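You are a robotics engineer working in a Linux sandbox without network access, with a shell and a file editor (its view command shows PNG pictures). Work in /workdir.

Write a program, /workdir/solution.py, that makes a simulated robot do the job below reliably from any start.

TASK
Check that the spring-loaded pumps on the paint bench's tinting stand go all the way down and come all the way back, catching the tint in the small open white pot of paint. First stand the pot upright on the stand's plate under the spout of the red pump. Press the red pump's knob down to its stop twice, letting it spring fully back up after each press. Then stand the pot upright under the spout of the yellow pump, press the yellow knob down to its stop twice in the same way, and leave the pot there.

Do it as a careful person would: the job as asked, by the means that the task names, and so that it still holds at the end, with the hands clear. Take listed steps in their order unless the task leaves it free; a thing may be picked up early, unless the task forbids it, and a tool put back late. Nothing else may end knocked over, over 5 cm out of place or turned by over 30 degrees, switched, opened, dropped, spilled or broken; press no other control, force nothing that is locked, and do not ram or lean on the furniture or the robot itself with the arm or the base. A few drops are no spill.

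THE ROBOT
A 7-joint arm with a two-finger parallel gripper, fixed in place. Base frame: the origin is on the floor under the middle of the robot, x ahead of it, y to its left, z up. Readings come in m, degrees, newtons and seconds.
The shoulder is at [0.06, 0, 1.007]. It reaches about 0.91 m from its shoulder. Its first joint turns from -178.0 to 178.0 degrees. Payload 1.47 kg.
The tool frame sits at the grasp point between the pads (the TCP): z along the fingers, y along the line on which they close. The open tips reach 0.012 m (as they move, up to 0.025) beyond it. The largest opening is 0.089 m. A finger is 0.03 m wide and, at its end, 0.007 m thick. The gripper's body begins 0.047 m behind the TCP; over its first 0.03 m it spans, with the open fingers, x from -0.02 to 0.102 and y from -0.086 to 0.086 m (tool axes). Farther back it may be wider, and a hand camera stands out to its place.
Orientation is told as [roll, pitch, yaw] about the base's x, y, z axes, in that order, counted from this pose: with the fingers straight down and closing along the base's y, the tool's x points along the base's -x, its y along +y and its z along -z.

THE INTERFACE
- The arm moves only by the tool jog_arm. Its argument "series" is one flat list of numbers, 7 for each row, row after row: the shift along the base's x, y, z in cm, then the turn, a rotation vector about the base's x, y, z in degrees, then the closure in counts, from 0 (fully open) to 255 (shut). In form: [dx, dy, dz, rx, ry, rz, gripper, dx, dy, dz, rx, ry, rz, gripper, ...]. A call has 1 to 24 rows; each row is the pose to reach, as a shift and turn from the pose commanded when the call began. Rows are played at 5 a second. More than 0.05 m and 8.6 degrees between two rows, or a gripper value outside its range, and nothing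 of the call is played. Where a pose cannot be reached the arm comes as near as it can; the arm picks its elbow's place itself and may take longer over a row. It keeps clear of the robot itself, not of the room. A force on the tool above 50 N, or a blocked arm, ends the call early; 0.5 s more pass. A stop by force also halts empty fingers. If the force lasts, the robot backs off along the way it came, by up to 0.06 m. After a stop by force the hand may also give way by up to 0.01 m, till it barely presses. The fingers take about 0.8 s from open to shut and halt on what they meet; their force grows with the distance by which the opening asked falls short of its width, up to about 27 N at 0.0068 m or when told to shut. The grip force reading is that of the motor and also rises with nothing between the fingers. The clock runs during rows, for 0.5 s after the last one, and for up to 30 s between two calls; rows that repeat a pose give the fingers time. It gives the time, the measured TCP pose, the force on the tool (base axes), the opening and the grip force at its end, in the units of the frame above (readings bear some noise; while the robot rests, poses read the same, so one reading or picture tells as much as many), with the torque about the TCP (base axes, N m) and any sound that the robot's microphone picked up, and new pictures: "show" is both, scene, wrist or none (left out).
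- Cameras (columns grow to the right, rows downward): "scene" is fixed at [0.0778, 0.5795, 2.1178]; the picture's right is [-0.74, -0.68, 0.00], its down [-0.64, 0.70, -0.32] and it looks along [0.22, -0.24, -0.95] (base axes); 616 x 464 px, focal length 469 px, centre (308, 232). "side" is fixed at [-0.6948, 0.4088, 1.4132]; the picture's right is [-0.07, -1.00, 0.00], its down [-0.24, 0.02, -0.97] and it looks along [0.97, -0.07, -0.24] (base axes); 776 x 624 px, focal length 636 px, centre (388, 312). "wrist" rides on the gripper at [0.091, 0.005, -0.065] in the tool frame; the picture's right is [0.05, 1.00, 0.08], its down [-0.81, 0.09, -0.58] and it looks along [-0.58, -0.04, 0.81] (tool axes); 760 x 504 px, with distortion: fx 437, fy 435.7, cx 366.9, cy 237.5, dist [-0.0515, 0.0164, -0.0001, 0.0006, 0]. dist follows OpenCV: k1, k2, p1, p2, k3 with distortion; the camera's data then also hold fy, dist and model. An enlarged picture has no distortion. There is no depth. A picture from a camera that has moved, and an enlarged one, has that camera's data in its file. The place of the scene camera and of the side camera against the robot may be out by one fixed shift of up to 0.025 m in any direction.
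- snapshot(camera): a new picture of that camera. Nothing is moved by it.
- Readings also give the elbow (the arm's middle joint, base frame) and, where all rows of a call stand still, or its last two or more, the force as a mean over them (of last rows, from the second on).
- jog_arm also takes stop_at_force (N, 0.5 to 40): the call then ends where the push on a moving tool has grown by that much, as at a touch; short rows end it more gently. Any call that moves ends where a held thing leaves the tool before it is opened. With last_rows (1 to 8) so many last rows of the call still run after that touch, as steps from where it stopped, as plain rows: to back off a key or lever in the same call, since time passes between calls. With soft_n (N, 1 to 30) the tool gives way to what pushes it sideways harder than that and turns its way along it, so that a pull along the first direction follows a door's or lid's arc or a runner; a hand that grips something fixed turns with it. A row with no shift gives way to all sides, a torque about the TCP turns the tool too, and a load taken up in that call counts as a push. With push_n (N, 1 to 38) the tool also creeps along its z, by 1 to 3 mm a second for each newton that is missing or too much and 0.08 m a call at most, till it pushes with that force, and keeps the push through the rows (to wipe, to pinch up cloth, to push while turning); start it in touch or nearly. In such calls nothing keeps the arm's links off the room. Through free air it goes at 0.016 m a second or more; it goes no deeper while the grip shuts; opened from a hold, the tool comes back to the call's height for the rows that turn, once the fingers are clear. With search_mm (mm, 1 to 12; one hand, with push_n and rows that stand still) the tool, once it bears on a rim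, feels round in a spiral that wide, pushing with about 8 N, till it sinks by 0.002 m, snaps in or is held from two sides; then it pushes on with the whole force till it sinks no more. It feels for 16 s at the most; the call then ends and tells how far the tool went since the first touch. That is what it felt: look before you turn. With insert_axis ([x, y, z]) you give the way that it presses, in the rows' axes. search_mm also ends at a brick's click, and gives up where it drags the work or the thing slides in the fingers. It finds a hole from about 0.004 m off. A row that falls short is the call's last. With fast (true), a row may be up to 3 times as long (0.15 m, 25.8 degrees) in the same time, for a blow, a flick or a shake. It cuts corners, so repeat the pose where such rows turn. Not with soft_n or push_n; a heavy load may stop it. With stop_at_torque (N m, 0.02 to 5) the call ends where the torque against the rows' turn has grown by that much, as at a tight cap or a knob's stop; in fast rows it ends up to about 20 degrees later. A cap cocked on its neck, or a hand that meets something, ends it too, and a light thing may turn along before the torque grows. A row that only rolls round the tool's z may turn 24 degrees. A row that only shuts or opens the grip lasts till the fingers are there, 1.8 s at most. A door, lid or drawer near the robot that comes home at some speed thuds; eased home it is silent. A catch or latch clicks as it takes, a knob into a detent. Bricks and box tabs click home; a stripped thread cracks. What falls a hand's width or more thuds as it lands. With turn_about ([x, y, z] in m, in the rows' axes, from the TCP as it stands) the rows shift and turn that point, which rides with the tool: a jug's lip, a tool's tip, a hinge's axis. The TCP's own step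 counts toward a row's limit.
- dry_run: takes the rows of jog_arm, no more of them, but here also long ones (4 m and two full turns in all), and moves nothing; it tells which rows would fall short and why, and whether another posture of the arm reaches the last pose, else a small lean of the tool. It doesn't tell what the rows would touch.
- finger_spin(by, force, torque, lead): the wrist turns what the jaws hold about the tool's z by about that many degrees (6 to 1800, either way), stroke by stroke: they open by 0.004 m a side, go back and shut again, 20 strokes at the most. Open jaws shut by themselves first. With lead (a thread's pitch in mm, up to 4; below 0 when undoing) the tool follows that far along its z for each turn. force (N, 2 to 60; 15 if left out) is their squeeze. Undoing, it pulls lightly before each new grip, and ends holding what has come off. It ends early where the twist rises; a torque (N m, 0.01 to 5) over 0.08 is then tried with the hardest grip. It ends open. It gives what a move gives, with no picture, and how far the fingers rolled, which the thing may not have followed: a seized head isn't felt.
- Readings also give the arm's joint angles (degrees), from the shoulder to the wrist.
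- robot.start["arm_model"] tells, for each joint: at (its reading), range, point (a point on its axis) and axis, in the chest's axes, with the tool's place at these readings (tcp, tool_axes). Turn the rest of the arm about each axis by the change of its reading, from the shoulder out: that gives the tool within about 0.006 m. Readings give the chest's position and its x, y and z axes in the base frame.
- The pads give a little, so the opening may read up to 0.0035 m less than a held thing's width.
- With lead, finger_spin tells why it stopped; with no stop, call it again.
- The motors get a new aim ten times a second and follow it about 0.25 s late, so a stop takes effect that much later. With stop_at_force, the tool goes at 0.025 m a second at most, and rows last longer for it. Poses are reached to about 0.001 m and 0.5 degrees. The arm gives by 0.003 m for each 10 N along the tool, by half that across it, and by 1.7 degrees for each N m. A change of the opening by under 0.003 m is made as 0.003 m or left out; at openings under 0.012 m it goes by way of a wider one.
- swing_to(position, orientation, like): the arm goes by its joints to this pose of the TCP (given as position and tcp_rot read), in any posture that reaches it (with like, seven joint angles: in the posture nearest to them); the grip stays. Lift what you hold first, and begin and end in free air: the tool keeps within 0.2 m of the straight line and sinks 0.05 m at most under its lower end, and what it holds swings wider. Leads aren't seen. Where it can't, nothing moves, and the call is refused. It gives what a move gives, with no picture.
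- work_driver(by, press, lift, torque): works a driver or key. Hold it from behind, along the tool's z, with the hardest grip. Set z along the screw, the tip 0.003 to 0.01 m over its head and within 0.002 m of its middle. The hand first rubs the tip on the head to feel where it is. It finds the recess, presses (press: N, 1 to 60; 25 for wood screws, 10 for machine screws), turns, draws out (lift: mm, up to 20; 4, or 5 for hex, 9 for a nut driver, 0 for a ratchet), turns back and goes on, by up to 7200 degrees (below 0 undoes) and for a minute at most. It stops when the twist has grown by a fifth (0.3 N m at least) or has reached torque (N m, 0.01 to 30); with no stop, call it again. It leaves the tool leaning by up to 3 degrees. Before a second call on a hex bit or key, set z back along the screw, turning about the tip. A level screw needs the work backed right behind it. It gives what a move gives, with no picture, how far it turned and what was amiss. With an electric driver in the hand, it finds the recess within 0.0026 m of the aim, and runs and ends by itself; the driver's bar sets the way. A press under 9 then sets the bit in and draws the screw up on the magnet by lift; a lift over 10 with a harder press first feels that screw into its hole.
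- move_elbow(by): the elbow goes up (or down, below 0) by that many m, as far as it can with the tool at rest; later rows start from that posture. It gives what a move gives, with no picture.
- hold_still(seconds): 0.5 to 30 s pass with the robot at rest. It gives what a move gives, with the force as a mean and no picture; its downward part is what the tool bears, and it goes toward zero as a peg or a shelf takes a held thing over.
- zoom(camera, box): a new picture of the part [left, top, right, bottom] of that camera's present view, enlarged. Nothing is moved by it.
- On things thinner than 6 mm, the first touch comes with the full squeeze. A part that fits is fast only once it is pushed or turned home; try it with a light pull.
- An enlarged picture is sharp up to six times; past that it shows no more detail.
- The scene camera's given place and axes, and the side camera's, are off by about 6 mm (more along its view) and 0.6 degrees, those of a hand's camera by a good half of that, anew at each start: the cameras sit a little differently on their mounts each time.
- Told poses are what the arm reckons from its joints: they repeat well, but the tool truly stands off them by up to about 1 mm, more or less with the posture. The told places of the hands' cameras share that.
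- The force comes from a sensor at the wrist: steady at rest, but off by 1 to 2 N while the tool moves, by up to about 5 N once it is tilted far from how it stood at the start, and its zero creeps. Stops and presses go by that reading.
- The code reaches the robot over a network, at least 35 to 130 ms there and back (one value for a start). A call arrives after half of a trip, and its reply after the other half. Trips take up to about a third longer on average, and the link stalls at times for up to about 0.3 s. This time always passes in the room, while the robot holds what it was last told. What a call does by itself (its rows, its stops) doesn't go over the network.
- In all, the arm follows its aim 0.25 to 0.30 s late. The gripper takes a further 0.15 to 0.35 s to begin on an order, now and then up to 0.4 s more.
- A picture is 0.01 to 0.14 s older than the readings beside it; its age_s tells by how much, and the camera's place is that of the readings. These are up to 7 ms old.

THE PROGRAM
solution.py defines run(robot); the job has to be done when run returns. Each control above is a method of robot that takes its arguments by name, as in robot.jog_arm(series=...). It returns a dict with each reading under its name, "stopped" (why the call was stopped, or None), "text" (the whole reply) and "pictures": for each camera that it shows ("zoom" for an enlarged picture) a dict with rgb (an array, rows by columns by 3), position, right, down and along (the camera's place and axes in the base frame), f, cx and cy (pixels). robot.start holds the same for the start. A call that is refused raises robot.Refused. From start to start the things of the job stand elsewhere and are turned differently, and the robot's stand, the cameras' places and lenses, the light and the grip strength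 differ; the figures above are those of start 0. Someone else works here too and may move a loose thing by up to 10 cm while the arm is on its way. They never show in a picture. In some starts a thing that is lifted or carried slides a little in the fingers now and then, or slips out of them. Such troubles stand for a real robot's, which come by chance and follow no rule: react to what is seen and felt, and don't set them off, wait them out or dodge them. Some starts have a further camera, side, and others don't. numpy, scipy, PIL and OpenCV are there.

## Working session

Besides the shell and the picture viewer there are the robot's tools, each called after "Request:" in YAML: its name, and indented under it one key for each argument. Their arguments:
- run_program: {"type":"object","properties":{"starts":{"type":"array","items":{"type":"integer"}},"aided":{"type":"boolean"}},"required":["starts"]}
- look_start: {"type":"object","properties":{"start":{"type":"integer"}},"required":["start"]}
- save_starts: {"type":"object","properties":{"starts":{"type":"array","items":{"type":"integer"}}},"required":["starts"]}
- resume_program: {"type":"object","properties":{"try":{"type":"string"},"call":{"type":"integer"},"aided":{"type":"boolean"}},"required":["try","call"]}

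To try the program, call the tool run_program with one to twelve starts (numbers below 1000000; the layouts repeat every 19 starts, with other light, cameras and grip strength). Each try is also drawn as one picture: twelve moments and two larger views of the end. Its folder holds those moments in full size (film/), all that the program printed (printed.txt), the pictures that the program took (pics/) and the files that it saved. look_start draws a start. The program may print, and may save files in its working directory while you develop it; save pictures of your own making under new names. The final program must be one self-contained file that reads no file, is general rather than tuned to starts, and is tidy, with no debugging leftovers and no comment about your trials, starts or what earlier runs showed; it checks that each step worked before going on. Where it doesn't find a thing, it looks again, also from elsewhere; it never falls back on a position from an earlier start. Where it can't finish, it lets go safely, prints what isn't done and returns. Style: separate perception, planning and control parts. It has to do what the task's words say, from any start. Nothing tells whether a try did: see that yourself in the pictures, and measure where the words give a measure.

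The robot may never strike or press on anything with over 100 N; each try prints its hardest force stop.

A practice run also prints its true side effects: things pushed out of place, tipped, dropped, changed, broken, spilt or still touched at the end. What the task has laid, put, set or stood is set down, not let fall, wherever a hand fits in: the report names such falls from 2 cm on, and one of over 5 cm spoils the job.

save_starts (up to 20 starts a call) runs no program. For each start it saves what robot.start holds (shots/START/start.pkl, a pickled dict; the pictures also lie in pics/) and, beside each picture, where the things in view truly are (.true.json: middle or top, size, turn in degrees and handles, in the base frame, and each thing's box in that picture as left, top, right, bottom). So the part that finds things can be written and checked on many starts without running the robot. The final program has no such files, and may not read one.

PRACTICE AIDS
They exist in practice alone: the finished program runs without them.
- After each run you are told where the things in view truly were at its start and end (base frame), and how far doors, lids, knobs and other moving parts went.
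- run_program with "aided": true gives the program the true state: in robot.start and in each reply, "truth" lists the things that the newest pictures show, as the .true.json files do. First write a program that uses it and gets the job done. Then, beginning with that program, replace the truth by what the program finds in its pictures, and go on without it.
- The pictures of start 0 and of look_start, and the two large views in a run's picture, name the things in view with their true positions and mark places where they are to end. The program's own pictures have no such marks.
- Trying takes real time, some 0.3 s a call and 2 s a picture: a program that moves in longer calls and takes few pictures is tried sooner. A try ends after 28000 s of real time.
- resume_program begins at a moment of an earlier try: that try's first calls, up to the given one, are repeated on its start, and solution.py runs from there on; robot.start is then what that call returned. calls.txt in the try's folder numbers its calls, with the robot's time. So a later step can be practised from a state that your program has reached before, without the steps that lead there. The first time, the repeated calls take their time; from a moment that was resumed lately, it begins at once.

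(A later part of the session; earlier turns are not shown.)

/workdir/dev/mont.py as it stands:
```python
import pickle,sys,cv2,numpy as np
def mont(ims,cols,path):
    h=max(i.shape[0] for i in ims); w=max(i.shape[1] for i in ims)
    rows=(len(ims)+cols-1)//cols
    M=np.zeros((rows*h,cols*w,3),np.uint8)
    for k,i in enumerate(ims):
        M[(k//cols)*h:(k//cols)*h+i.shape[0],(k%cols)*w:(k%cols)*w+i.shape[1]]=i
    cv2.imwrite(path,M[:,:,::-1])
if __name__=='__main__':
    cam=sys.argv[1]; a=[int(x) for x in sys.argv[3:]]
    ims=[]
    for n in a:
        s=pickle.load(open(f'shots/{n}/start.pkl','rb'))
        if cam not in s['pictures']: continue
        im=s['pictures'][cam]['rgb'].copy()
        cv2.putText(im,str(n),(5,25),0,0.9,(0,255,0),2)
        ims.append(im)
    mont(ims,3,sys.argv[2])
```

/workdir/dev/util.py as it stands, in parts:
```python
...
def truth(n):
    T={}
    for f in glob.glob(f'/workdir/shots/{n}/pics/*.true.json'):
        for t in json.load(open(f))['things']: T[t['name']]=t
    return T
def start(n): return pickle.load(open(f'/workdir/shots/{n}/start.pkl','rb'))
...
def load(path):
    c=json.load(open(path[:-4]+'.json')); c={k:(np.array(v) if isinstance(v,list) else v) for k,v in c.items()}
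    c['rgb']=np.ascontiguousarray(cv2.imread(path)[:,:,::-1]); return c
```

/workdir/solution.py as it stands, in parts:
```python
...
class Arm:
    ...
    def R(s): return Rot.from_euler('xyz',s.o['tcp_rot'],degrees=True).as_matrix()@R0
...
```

Request:
run_program:
  starts: [0]
  aided: true

```text
start 0: the program ran to its end; ended at 74 s after 55 calls; force stops 0; side effects: the hand isn't clear of tinter red; picture: runs/005_start0/film.png
truly, at the start (base frame, m): tinting pot middle [0.033, 0.553, 0.927], turned -90.0 degrees; red tint stand top [0.321, 0.376, 0.897], turned -44.0 degrees; red tint pump middle [0.399, 0.457, 1.187], slid to -0.0 (shut 0.0, open 0.013); yellow tint stand top [0.443, 0.258, 0.897], turned -44.0 degrees; yellow tint pump middle [0.521, 0.339, 1.187], slid to -0.0 (shut 0.0, open 0.013); black tint pump middle [0.643, 0.221, 1.187], slid to -0.0 (shut 0.0, open 0.013)
truly, at the end (base frame, m): tinting pot middle [0.32, 0.373, 0.942], turned -133.0 degrees; red tint stand top [0.321, 0.376, 0.897], turned -44.0 degrees; red tint pump middle [0.399, 0.457, 1.187], slid to -0.0 (shut 0.0, open 0.013); yellow tint stand top [0.443, 0.258, 0.897], turned -44.0 degrees; yellow tint pump middle [0.521, 0.339, 1.187], slid to -0.0 (shut 0.0, open 0.013); black tint pump middle [0.643, 0.221, 1.187], slid to -0.0 (shut 0.0, open 0.013); paint stirrer middle [0.404, 0.799, 0.981], turned -44.0 degrees; brush tin middle [0.382, 0.776, 0.932], turned -44.0 degrees
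truly, parts that move: red tint pump slides from 0 (shut) to 13 (open) mm: -0 at the start, -0 to 6.9 on the way, -0 at the end; yellow tint pump slides from 0 (shut) to 13 (open) mm: -0 at the start, -0 to -0 on the way, -0 at the end; black tint pump slides from 0 (shut) to 13 (open) mm: -0 at the start, -0 to -0 on the way, -0 at the end
9, 0.4525, 1.2327] [11.0, -2.6, -44.4] F [-0.13, -0.13, 0.27] T [0.02, -0.01, 0.02] w 0.0 21.8 q [61.2, 21.0, -9.4, 47.5, -0.6, 101.2, -83.2] pot [0.32, 0.373, 0.942] 0 [-0.0, -0.0, -0.0] []
press 60.9 None [0.3939, 0.4526, 1.2309] [11.0, -2.6, -44.4] F [-0.08, -0.13, 0.08] T [0.03, 0.0, 0.01] w 0.0 21.3 q [61.3, 20.5, -9.3, 48.5, -0.7, 100.6, -83.1] pot [0.32, 0.373, 0.942] 0 [-0.0, -0.0, -0.0] []
press 62.1 None [0.3939, 0.4526, 1.2289] [11.0, -2.6, -44.4] F [-0.33, 0.12, 0.18] T [-0.03, -0.05, 0.0] w 0.0 21.6 q [61.4, 20.1, -9.3, 49.6, -0.8, 99.9, -83.1] pot [0.32, 0.373, 0.942] 0 [-0.0, -0.0, -0.0] []
press 63.3 None [0.3938, 0.4526, 1.227] [11.0, -2.6, -44.4] F [-0.56, 0.03, 0.29] T [-0.02, -0.09, -0.01] w 0.0 22.3 q [61.5, 19.6, -9.3, 50.7, -0.8, 99.3, -83.0] pot [0.32, 0.373, 0.942] 0 [-0.0, -0.0, -0.0] []
press 64.5 None [0.3941, 0.4525, 1.2254] [11.1, -2.6, -44.4] F [-0.11, 0.45, 1.42] T [-0.01, -0.07, 0.0] w 0.0 22.2 q [61.5, 19.2, -9.2, 51.6, -0.9, 98.8, -83.0] pot [0.32, 0.373, 0.942] 0 [0.0007, -0.0, -0.0] []
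press 65.7 None [0.3939, 0.4523, 1.224] [11.1, -2.6, -44.4] F [0.16, 0.83, 2.93] T [0.0, -0.07, 0.01] w 0.0 21.9 q [61.6, 18.7, -9.2, 52.6, -1.0, 98.2, -82.9] pot [0.32, 0.373, 0.942] 0 [0.0019, -0.0, -0.0] []
press 67.0 None [0.3939, 0.4526, 1.2229] [11.2, -2.6, -44.4] F [0.47, 1.37, 4.22] T [0.03, -0.1, 0.0] w 0.0 21.7 q [61.7, 18.4, -9.2, 53.4, -1.1, 97.7, -82.8] pot [0.32, 0.373, 0.942] 0 [0.003, -0.0, -0.0] []
press 68.2 None [0.3939, 0.4524, 1.2219] [11.3, -2.5, -44.4] F [0.12, 1.08, 5.03] T [0.01, -0.1, 0.0] w 0.0 21.5 q [61.7, 18.0, -9.1, 54.2, -1.2, 97.1, -82.8] pot [0.32, 0.373, 0.942] 0 [0.004, -0.0, -0.0] []
press 69.4 None [0.3939, 0.4524, 1.2204] [11.4, -2.5, -44.5] F [0.56, 1.56, 6.33] T [0.01, -0.07, 0.0] w 0.0 21.3 q [61.8, 17.6, -9.1, 55.0, -1.3, 96.6, -82.7] pot [0.32, 0.373, 0.942] 0 [0.0051, -0.0, -0.0] []
press 70.6 None [0.3938, 0.4522, 1.2199] [11.5, -2.5, -44.5] F [0.78, 2.0, 7.25] T [0.03, -0.1, 0.0] w 0.0 21.2 q [61.8, 17.3, -9.1, 55.6, -1.3, 96.2, -82.7] pot [0.32, 0.373, 0.942] 0 [0.0058, -0.0, -0.0] []
press 71.8 None [0.3937, 0.4522, 1.2185] [11.6, -2.5, -44.5] F [0.69, 2.3, 8.67] T [0.04, -0.1, 0.0] w 0.0 21.7 q [61.9, 16.9, -9.1, 56.5, -1.4, 95.6, -82.6] pot [0.32, 0.373, 0.942] 0 [0.0069, -0.0, -0.0] []
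go 74.5 None [0.4107, 0.47, 1.2306] [11.3, -1.3, -49.4] F [-0.2, -0.2, -0.1] T [0.02, -0.04, 0.01] w 0.0 22.0 q [57.3, 36.9, -8.8, 21.0, 2.2, 111.5, -78.9] pot [0.32, 0.373, 0.942] 0 [-0.0, -0.0, -0.0] []
```

```bash
cd /workdir; cut -c1-260 runs/005_start0/printed.txt | head -34; ls runs/005_start0/pics | grep png | tr '\n' ' '
```

```text
ik [  83.7397  -11.545     0.0519   70.5878  -15.894   115.5694 -114.7315]
swing 2.2 None [0.1668, 0.3303, 1.317] [-0.2, -15.0, 10.8] F [-0.3, 0.1, 0.5] T [-0.01, -0.05, 0.0] w 0.0888 0.1 q [81.0, -11.6, 2.1, 70.7, -15.5, 115.6, -115.1] pot [0.033, 0.553, 0.927] 0 [-0.0, -0.0] []
go 4.5 None [0.2616, 0.3934, 1.3004] [0.7, -10.9, -28.6] F [0.3, 0.0, 0.2] T [-0.01, 0.03, 0.01] w 0.0888 0.0 q [73.6, 24.4, -8.3, 23.1, -10.3, 132.4, -92.4] pot [0.033, 0.553, 0.927] 0 [-0.0, -0.0, -0.0] []
go 7.6 None [0.1142, 0.3807, 1.2965] [0.1, -15.0, 10.8] F [0.2, -0.1, 0.2] T [0.01, 0.03, 0.01] w 0.0888 0.1 q [86.7, -5.5, 5.3, 68.2, -15.7, 114.0, -105.7] pot [0.033, 0.553, 0.927] 0 [-0.0, -0.0] []
go 10.8 None [0.0659, 0.5246, 1.0919] [-0.2, -10.0, 57.9] F [-0.3, -0.1, 0.2] T [0.02, -0.04, 0.0] w 0.0888 0.0 q [86.5, 2.2, 5.4, 96.2, -6.2, 73.5, -144.6] pot [0.033, 0.553, 0.927] 0 [-0.0, -0.0] []
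go 12.7 None [0.0661, 0.5237, 1.022] [6.3, -35.2, 54.3] F [-0.5, -0.1, 0.3] T [-0.02, -0.05, -0.04] w 0.0363 0.0 q [87.9, -10.2, 4.8, 131.2, -30.7, 30.2, -120.7] pot [0.033, 0.553, 0.927] 0 [-0.0, -0.0] []
go 15.3 None [0.0663, 0.5236, 0.971] [5.7, -34.5, 54.6] F [-0.3, 0.0, -0.1] T [0.03, -0.03, -0.01] w 0.0363 0.0 q [85.5, -5.8, 6.0, 134.4, -37.7, 24.1, -113.7] pot [0.033, 0.553, 0.927] 0 [-0.0, -0.0] []
grip 17.1 None [0.0656, 0.5239, 0.9722] [5.9, -34.6, 54.3] F [-0.79, 0.46, 1.38] T [-0.03, -0.02, -0.01] w 0.0097 27.0 q [85.5, -5.8, 6.1, 134.3, -37.8, 24.3, -113.3] pot [0.034, 0.549, 0.927] 1 [-0.0, -0.0] []
go 18.8 None [0.066, 0.5241, 1.0008] [5.9, -35.0, 54.2] F [-0.5, 0.2, -3.0] T [-0.09, -0.15, -0.04] w 0.0097 27.0 q [86.2, -8.5, 6.1, 132.7, -33.5, 27.7, -117.5] pot [0.035, 0.55, 0.956] 1 [-0.0, -0.0] []
grip 20.0 None [0.066, 0.5242, 1.0008] [6.0, -35.0, 54.2] F [-0.5, 0.02, -2.97] T [-0.07, -0.15, -0.04] w 0.0097 27.2 q [86.1, -8.5, 6.1, 132.6, -33.5, 27.7, -117.5] pot [0.035, 0.55, 0.956] 1 [-0.0, -0.0] []
go 24.8 None [0.2171, 0.3089, 1.0023] [5.8, -34.8, 7.7] F [-0.4, 0.5, -3.1] T [-0.19, -0.07, -0.03] w 0.0097 26.5 q [73.9, -40.8, 4.6, 154.6, -34.9, 52.5, -93.3] pot [0.214, 0.349, 0.957] 1 [-0.0, -0.0] []
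go 28.2 None [0.3226, 0.332, 1.0012] [6.3, -34.9, 7.5] F [-0.6, 0.1, -2.8] T [-0.15, -0.08, 0.0] w 0.0097 27.2 q [66.1, -27.2, -6.1, 147.1, -42.1, 39.8, -101.1] pot [0.32, 0.373, 0.956] 1 [-0.0, -0.0, -0.0] []
go 29.3 None [0.3227, 0.3322, 0.9982] [6.3, -34.9, 7.5] F [-0.4, 0.1, -2.7] T [-0.16, -0.05, 0.0] w 0.0097 27.4 q [66.0, -26.9, -6.0, 147.3, -42.4, 39.3, -100.7] pot [0.32, 0.373, 0.953] 1 [-0.0, -0.0, -0.0] []
go 30.3 None [0.3229, 0.3324, 0.9953] [6.1, -34.7, 7.3] F [-0.4, -0.1, -3.2] T [-0.12, -0.08, 0.01] w 0.0097 27.3 q [65.8, -26.5, -6.0, 147.4, -42.5, 39.2, -100.4] pot [0.32, 0.373, 0.95] 1 [-0.0, -0.0, -0.0] []
go 31.3 None [0.3219, 0.3323, 0.9928] [6.0, -34.7, 7.4] F [-0.3, 0.0, -3.0] T [-0.14, -0.06, 0.0] w 0.0097 27.0 q [65.7, -26.4, -5.8, 147.7, -42.8, 38.9, -100.0] pot [0.319, 0.373, 0.948] 1 [-0.0, -0.0, -0.0] []
go 32.3 None [0.3227, 0.3326, 0.9896] [6.0, -34.7, 7.4] F [-0.5, 0.1, -2.9] T [-0.15, -0.07, 0.0] w 0.0097 27.0 q [65.5, -26.0, -5.8, 147.9, -43.1, 38.4, -99.6] pot [0.32, 0.373, 0.944] 1 [-0.0, -0.0, -0.0] []
go 33.3 None [0.3226, 0.3325, 0.9872] [6.1, -35.0, 7.3] F [-0.3, 0.0, -1.1] T [-0.13, -0.02, 0.01] w 0.0097 26.9 q [65.2, -25.9, -5.6, 148.2, -43.8, 37.8, -98.9] pot [0.32, 0.373, 0.942] 1 [-0.0, -0.0, -0.0] []
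go 34.3 None [0.3229, 0.3325, 0.9872] [6.3, -34.8, 7.7] F [-0.3, -1.4, 4.3] T [-0.27, 0.0, -0.01] w 0.0097 26.4 q [65.3, -26.0, -6.0, 148.4, -43.6, 37.3, -99.7] pot [0.32, 0.373, 0.942] 1 [-0.0, -0.0, -0.0] []
grip 36.8 None [0.3229, 0.3322, 0.9872] [6.4, -34.6, 7.7] F [-0.38, 0.13, -0.05] T [-0.04, -0.02, 0.0] w 0.0368 0.0 q [65.4, -26.0, -6.2, 148.4, -43.3, 37.3, -99.9] pot [0.32, 0.373, 0.942] 0 [-0.0, -0.0, -0.0] []
go 38.7 None [0.3103, 0.3299, 1.0187] [6.2, -35.3, 7.4] F [-0.6, -0.1, 0.0] T [0.0, -0.09, 0.01] w 0.0368 0.0 q [67.0, -30.1, -4.3, 146.5, -40.2, 43.7, -101.7] pot [0.32, 0.373, 0.942] 0 [-0.0, -0.0, -0.0] []
go 40.6 None [0.212, 0.3001, 1.0382] [5.9, -35.0, 7.5] F [-0.5, 0.5, 0.3] T [-0.07, -0.06, -0.03] w 0.0368 0.1 q [73.7, -44.7, 6.1, 151.4, -31.2, 58.6, -97.6] pot [0.32, 0.373, 0.942] 0 [-0.0, -0.0] []
go 43.6 None [0.2377, 0.2892, 1.2571] [-0.2, -9.8, 0.8] F [-0.3, -0.3, -0.3] T [0.04, -0.07, 0.02] w 0.0368 0.0 q [71.5, -19.7, -4.0, 88.8, -10.9, 106.8, -116.6] pot [0.32, 0.373, 0.942] 0 [-0.0, -0.0, -0.0] []
go 46.5 None [0.39, 0.4484, 1.2552] [10.5, -2.5, -43.4] F [-0.2, 0.2, -0.1] T [-0.02, -0.05, 0.0] w 0.0 21.5 q [58.1, 33.8, -9.3, 20.5, 2.1, 115.7, -84.9] pot [0.32, 0.373, 0.942] 0 [-0.0, -0.0, -0.0] []
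go 47.6 None [0.3939, 0.4521, 1.2534] [11.0, -2.6, -44.5] F [-0.1, -0.2, 0.0] T [0.03, -0.03, 0.01] w 0.0 21.3 q [59.0, 31.4, -9.9, 25.9, 1.7, 112.3, -84.0] pot [0.32, 0.373, 0.942] 0 [-0.0, -0.0, -0.0] []
press 48.8 None [0.3941, 0.4524, 1.251] [11.0, -2.6, -44.4] F [0.04, 0.03, 0.17] T [-0.02, 0.01, 0.01] w 0.0 21.7 q [59.4, 28.7, -9.4, 31.1, 0.9, 109.8, -83.8] pot [0.32, 0.373, 0.942] 0 [-0.0, -0.0, -0.0] []
press 50.0 None [0.3939, 0.4521, 1.2489] [11.0, -2.6, -44.4] F [-0.07, 0.0, 0.3] T [0.02, -0.02, 0.02] w 0.0 21.1 q [59.8, 27.2, -9.4, 34.2, 0.6, 108.3, -83.8] pot [0.32, 0.373, 0.942] 0 [-0.0, -0.0, -0.0] []
press 51.2 None [0.3939, 0.4522, 1.2469] [11.0, -2.6, -44.4] F [-0.28, -0.3, 0.5] T [0.04, -0.04, 0.01] w 0.0 21.5 q [60.1, 26.0, -9.5, 36.6, 0.4, 107.0, -83.7] pot [0.32, 0.373, 0.942] 0 [-0.0, -0.0, -0.0] []
press 52.4 None [0.3939, 0.4524, 1.2449] [11.0, -2.6, -44.4] F [-0.1, 0.18, 0.22] T [-0.03, -0.02, 0.0] w 0.0 21.7 q [60.3, 25.0, -9.5, 38.7, 0.2, 106.0, -83.6] pot [0.32, 0.373, 0.942] 0 [-0.0, -0.0, -0.0] []
press 53.6 None [0.3941, 0.4523, 1.2429] [11.0, -2.6, -44.4] F [-0.24, 0.14, 0.17] T [-0.03, -0.03, 0.0] w 0.0 21.6 q [60.5, 24.2, -9.5, 40.4, 0.1, 105.0, -83.5] pot [0.32, 0.373, 0.942] 0 [-0.0, -0.0, -0.0] []
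press 54.8 None [0.394, 0.4523, 1.2408] [11.0, -2.6, -44.4] F [0.02, -0.06, 0.47] T [0.01, 0.0, 0.02] w 0.0 21.3 q [60.7, 23.4, -9.4, 42.1, -0.1, 104.1, -83.5] pot [0.32, 0.373, 0.942] 0 [-0.0, -0.0, -0.0] []
press 56.0 None [0.3941, 0.4524, 1.2388] [11.0, -2.6, -44.4] F [-0.01, 0.19, -0.16] T [-0.04, 0.0, 0.0] w 0.0 21.3 q [60.9, 22.7, -9.4, 43.6, -0.2, 103.3, -83.4] pot [0.32, 0.373, 0.942] 0 [-0.0, -0.0, -0.0] []
press 57.2 None [0.3938, 0.4525, 1.2368] [11.0, -2.6, -44.4] F [-0.2, -0.2, -0.15] T [0.04, -0.05, 0.01] w 0.0 21.5 q [61.0, 22.1, -9.4, 45.0, -0.3, 102.5, -83.3] pot [0.32, 0.373, 0.942] 0 [-0.0, -0.0, -0.0] []
press 58.5 None [0.3941, 0.4525, 1.2347] [11.0, -2.6, -44.4] F [-0.44, -0.03, 0.21] T [0.0, -0.04, 0.0] w 0.0 21.6 q [61.1, 21.5, -9.4, 46.3, -0.5, 101.8, -83.3] pot [0.32, 0.373, 0.942] 0 [-0.0, -0.0, -0.0] []
press 59.7 None [0.3939, 0.4525, 1.2327] [11.0, -2.6, -44.4] F [-0.13, -0.13, 0.27] T [0.02, -0.01, 0.02] w 0.0 21.8 q [61.2, 21.0, -9.4, 47.5, -0.6, 101.2, -83.2] pot [0.32, 0.373, 0.942] 0 [-0.0, -0.0, -0.0] []
000_scene.png 000_side.png 000_wrist.png 002_wrist.png 004_wrist.png 007_wrist.png 008_wrist.png 010_wrist.png 011_wrist.png 012_zoom.png 015_scene.png 015_wrist.png 016_zoom.png 017_scene.png 017_wrist.png 018_scene.png 018_wrist.png 019_zoom.png 027_scene.png 027_wrist.png 028_zoom.png 029_scene.png 029_wrist.png 030_zoom.png 031_scene.png 031_wrist.png 032_wrist.png 033_scene.png 033_wrist.png 034_side.png 035_zoom.png 061_zoom.png 062_wrist.png 063_scene.png 063_wrist.png 
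```

View /workdir/runs/005_start0/film.png

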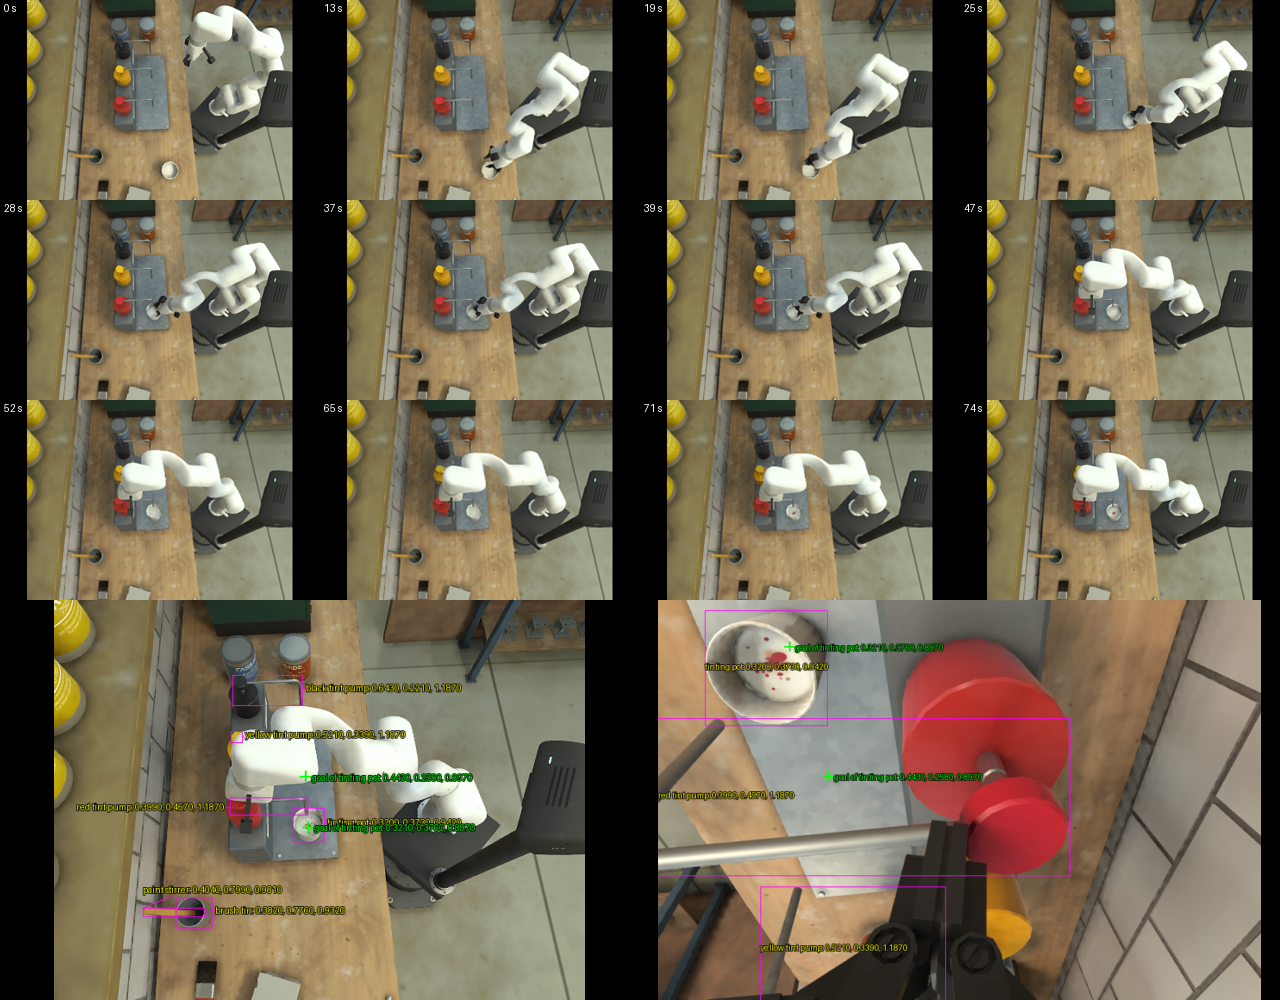

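```bash
cd /workdir; cat > dev/m.py <<'E'
import sys,glob,cv2,os,numpy as np
sys.path.insert(0,'/workdir/dev')
from mont import mont
d=sys.argv[1]; cols=int(sys.argv[2]); sc=float(sys.argv[3])
ims=[]
for n in sys.argv[4:]:
    for f in sorted(glob.glob(f'{d}/pics/{n}*.png')):
        im=cv2.resize(cv2.imread(f),None,fx=sc,fy=sc,interpolation=cv2.INTER_AREA)[:,:,::-1].copy()
        cv2.putText(im,(f.split('/')[1][:14]+' ' if '*' in d else '')+os.path.basename(f)[:-4],(5,18),0,0.55,(0,255,0),2); ims.append(im)
mont(ims,cols,'/workdir/dev/a.png')
E
python3 dev/m.py runs/005_start0 3 0.75 002 004 007 008 010 011 016 018_wrist 019 031_wrist 032 034
```

```text
(no output)
```

View /workdir/dev/a.png

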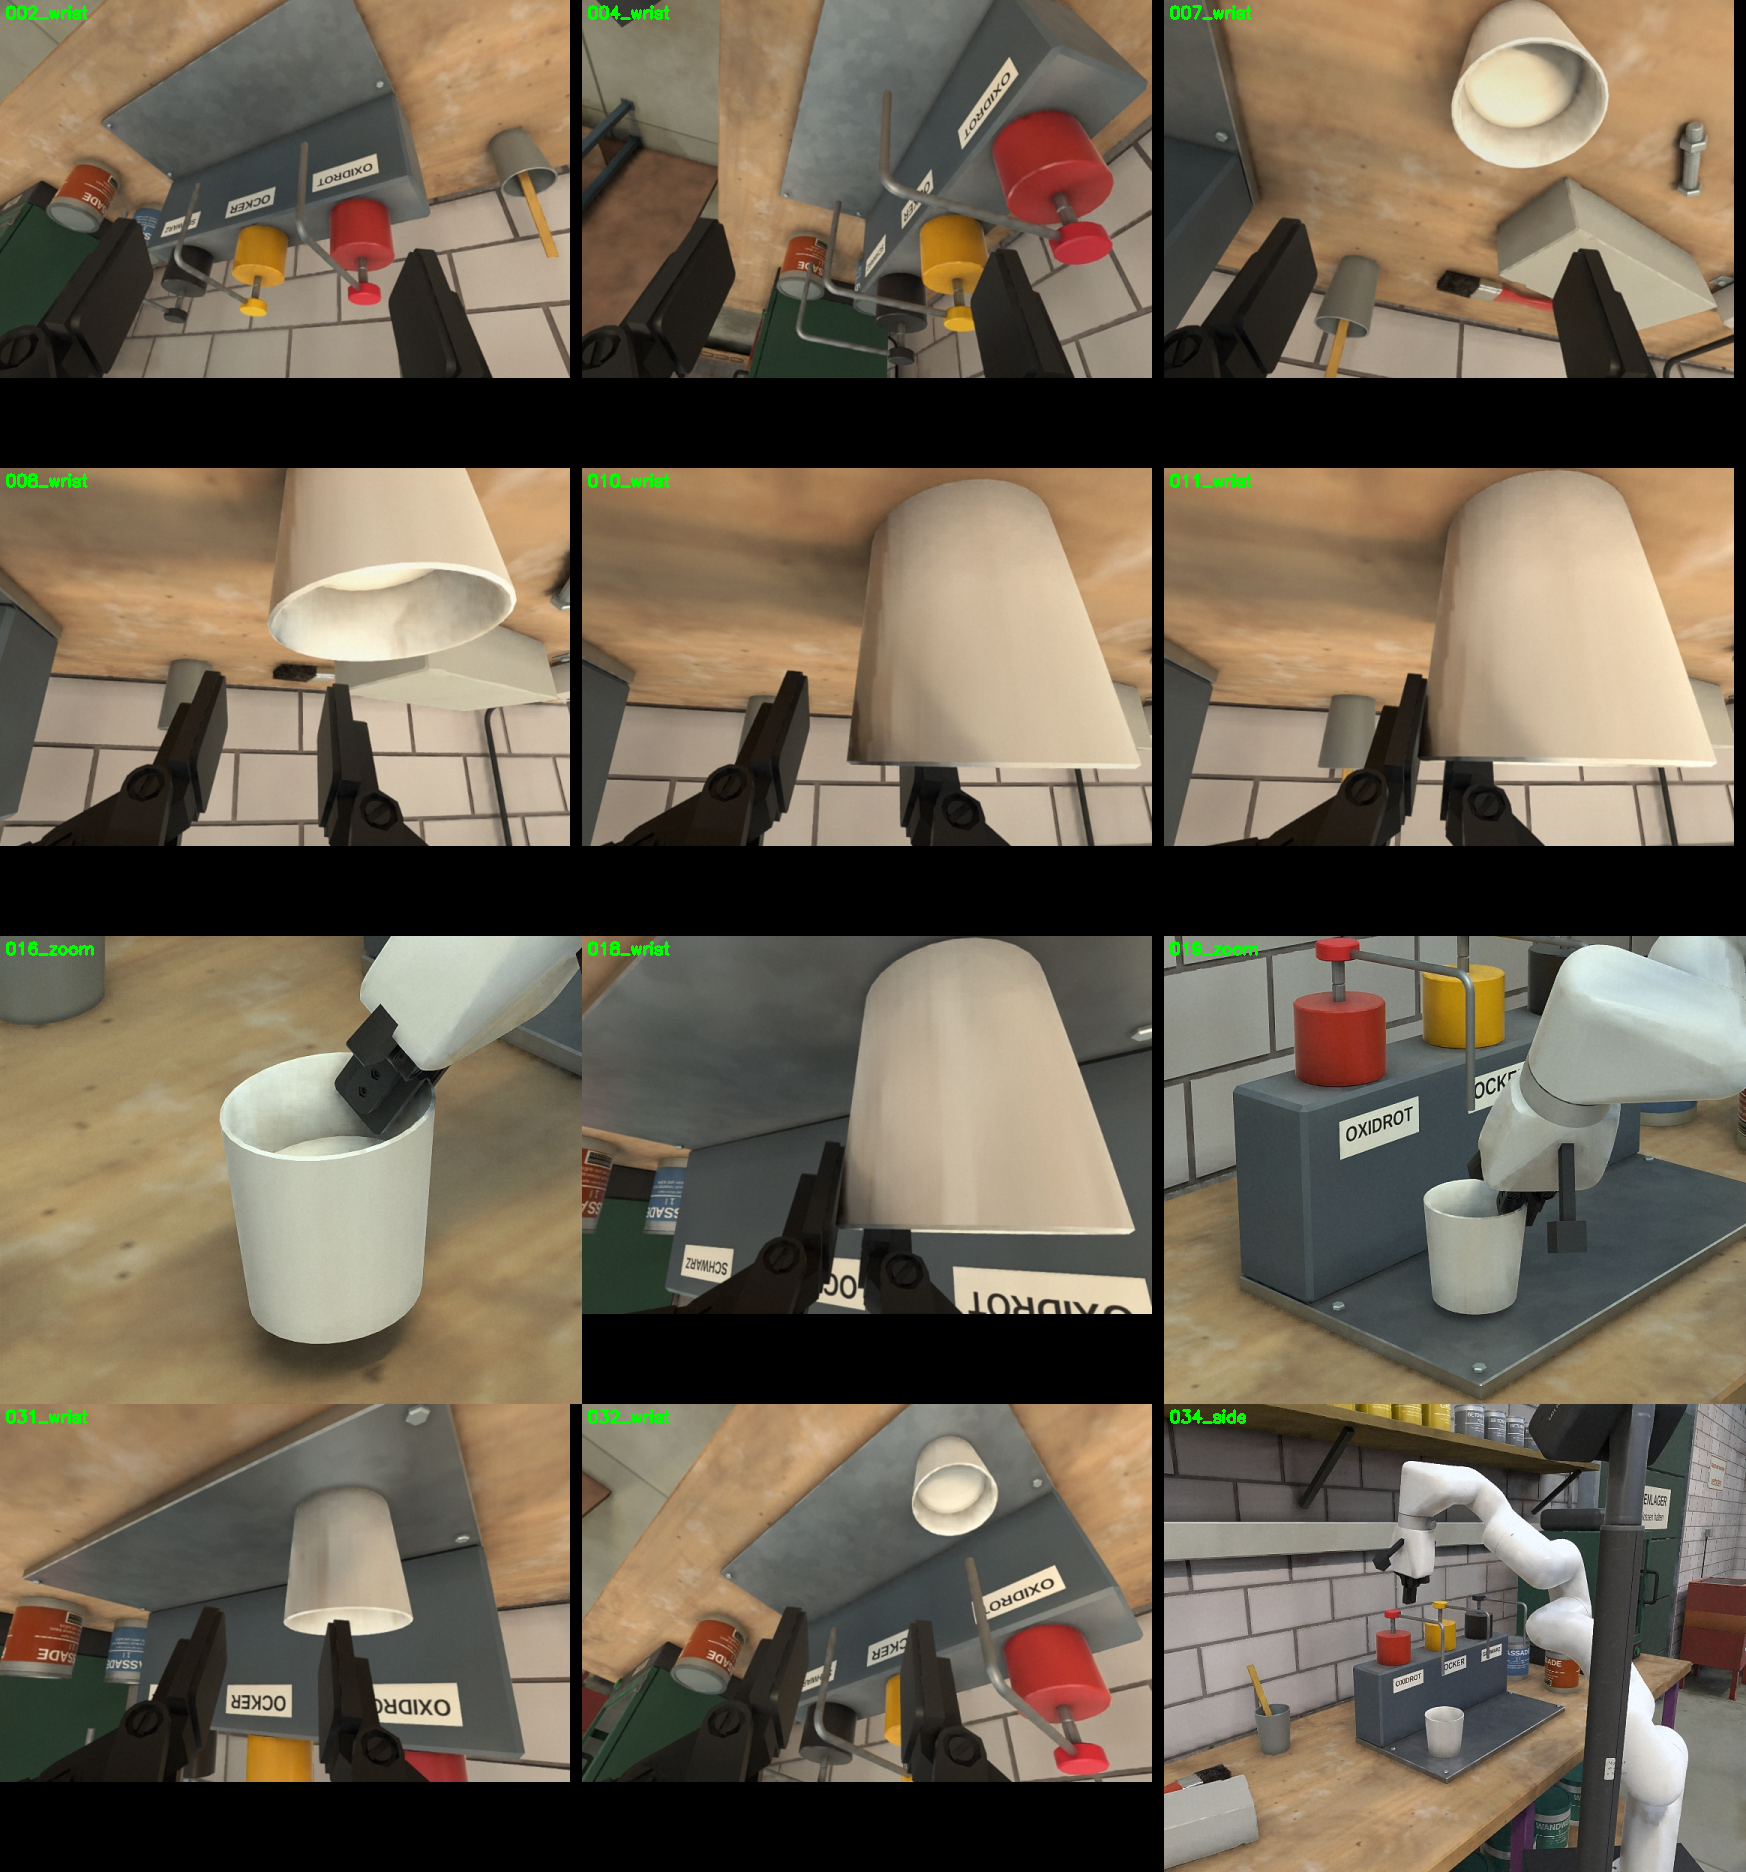

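```bash
cd /workdir; cat >> dev/util.py <<'E'
def proj(c,P):
    d=np.asarray(P,float)-c['position']; z=d@c['along']; x=d@c['right']/z; y=d@c['down']/z
    k=c.get('dist',np.zeros(5)); r=x*x+y*y; g=1+k[0]*r+k[1]*r*r+k[4]*r**3
    xd=x*g+2*k[2]*x*y+k[3]*(r+2*x*x); yd=y*g+k[2]*(r+2*y*y)+2*k[3]*x*y
    return np.stack([c['cx']+c['f']*xd,c['cy']+c.get('fy',c['f'])*yd],-1)
from scipy.spatial.transform import Rotation as Rot
def pose(s): return np.array(s['position']),Rot.from_euler('xyz',s['tcp_rot'],degrees=True).as_matrix()@np.diag([-1.,1,-1])
def circ(c,r,n=60):
    a=np.linspace(0,2*np.pi,n); return np.array(c)+r*np.stack([np.cos(a),np.sin(a),0*a],1)
E
python3 - <<'E'
import sys,os; sys.path.insert(0,'dev')
from util import *; from mont import mont
ims=[]
for n in (1,3,4,5,8,9,10,11,13,14,16,17):
    s=start(n); c=s['pictures']['wrist']; p,R=pose(s)
    im=(255*(c['rgb']/255.)**.6).astype(np.uint8).copy()
    for sg in (1,-1):
        P=np.array([[.015,.0514,-.01],[.015,.0514,.012],[.015,.0444,.012],[-.015,.0444,.012],[-.015,.0444,-.015]])*[1,sg,1]
        cv2.polylines(im,[(proj(c,p+P@R.T)*16).astype(np.int32)],False,(0,255,0),1,cv2.LINE_AA,4)
    ims.append(im[270:])
mont(ims,2,'dev/a.png')
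T=truth(0); ims=[]
for f in ('007','004','002','032'):
    c=load(f'runs/005_start0/pics/{f}_wrist.png'); im=c['rgb'].copy()
    def dr(P,col=(0,255,0)):
        for q in proj(c,P): cv2.circle(im,(int(round(q[0])),int(round(q[1]))),1,col,-1)
    rim=np.array([.033,.553,.972])
    if f=='007':
        dr(circ(rim,.0445)); dr(circ(rim-[0,0,.09],.037)); dr(circ(rim-[0,0,.037],.0385),(255,0,0))
    else:
      for k in ('red','yellow'):
        h=np.array(T[k+' tint pump']['handles'][0]); g=np.array(T[k+' tint stand']['top'])
        for z,r in ((0,.019),(-.015,.019),(-.055,.04),(-.125,.04)): dr(circ(h+[0,0,z],r,30))
        dr(np.linspace(h-[0,0,.008],g+[0,0,.302],20)); dr(np.linspace(g+[0,0,.185],g+[0,0,.302],20))
    ims.append(im)
mont(ims,2,'dev/b.png')
E
```

```text
(no output)
```

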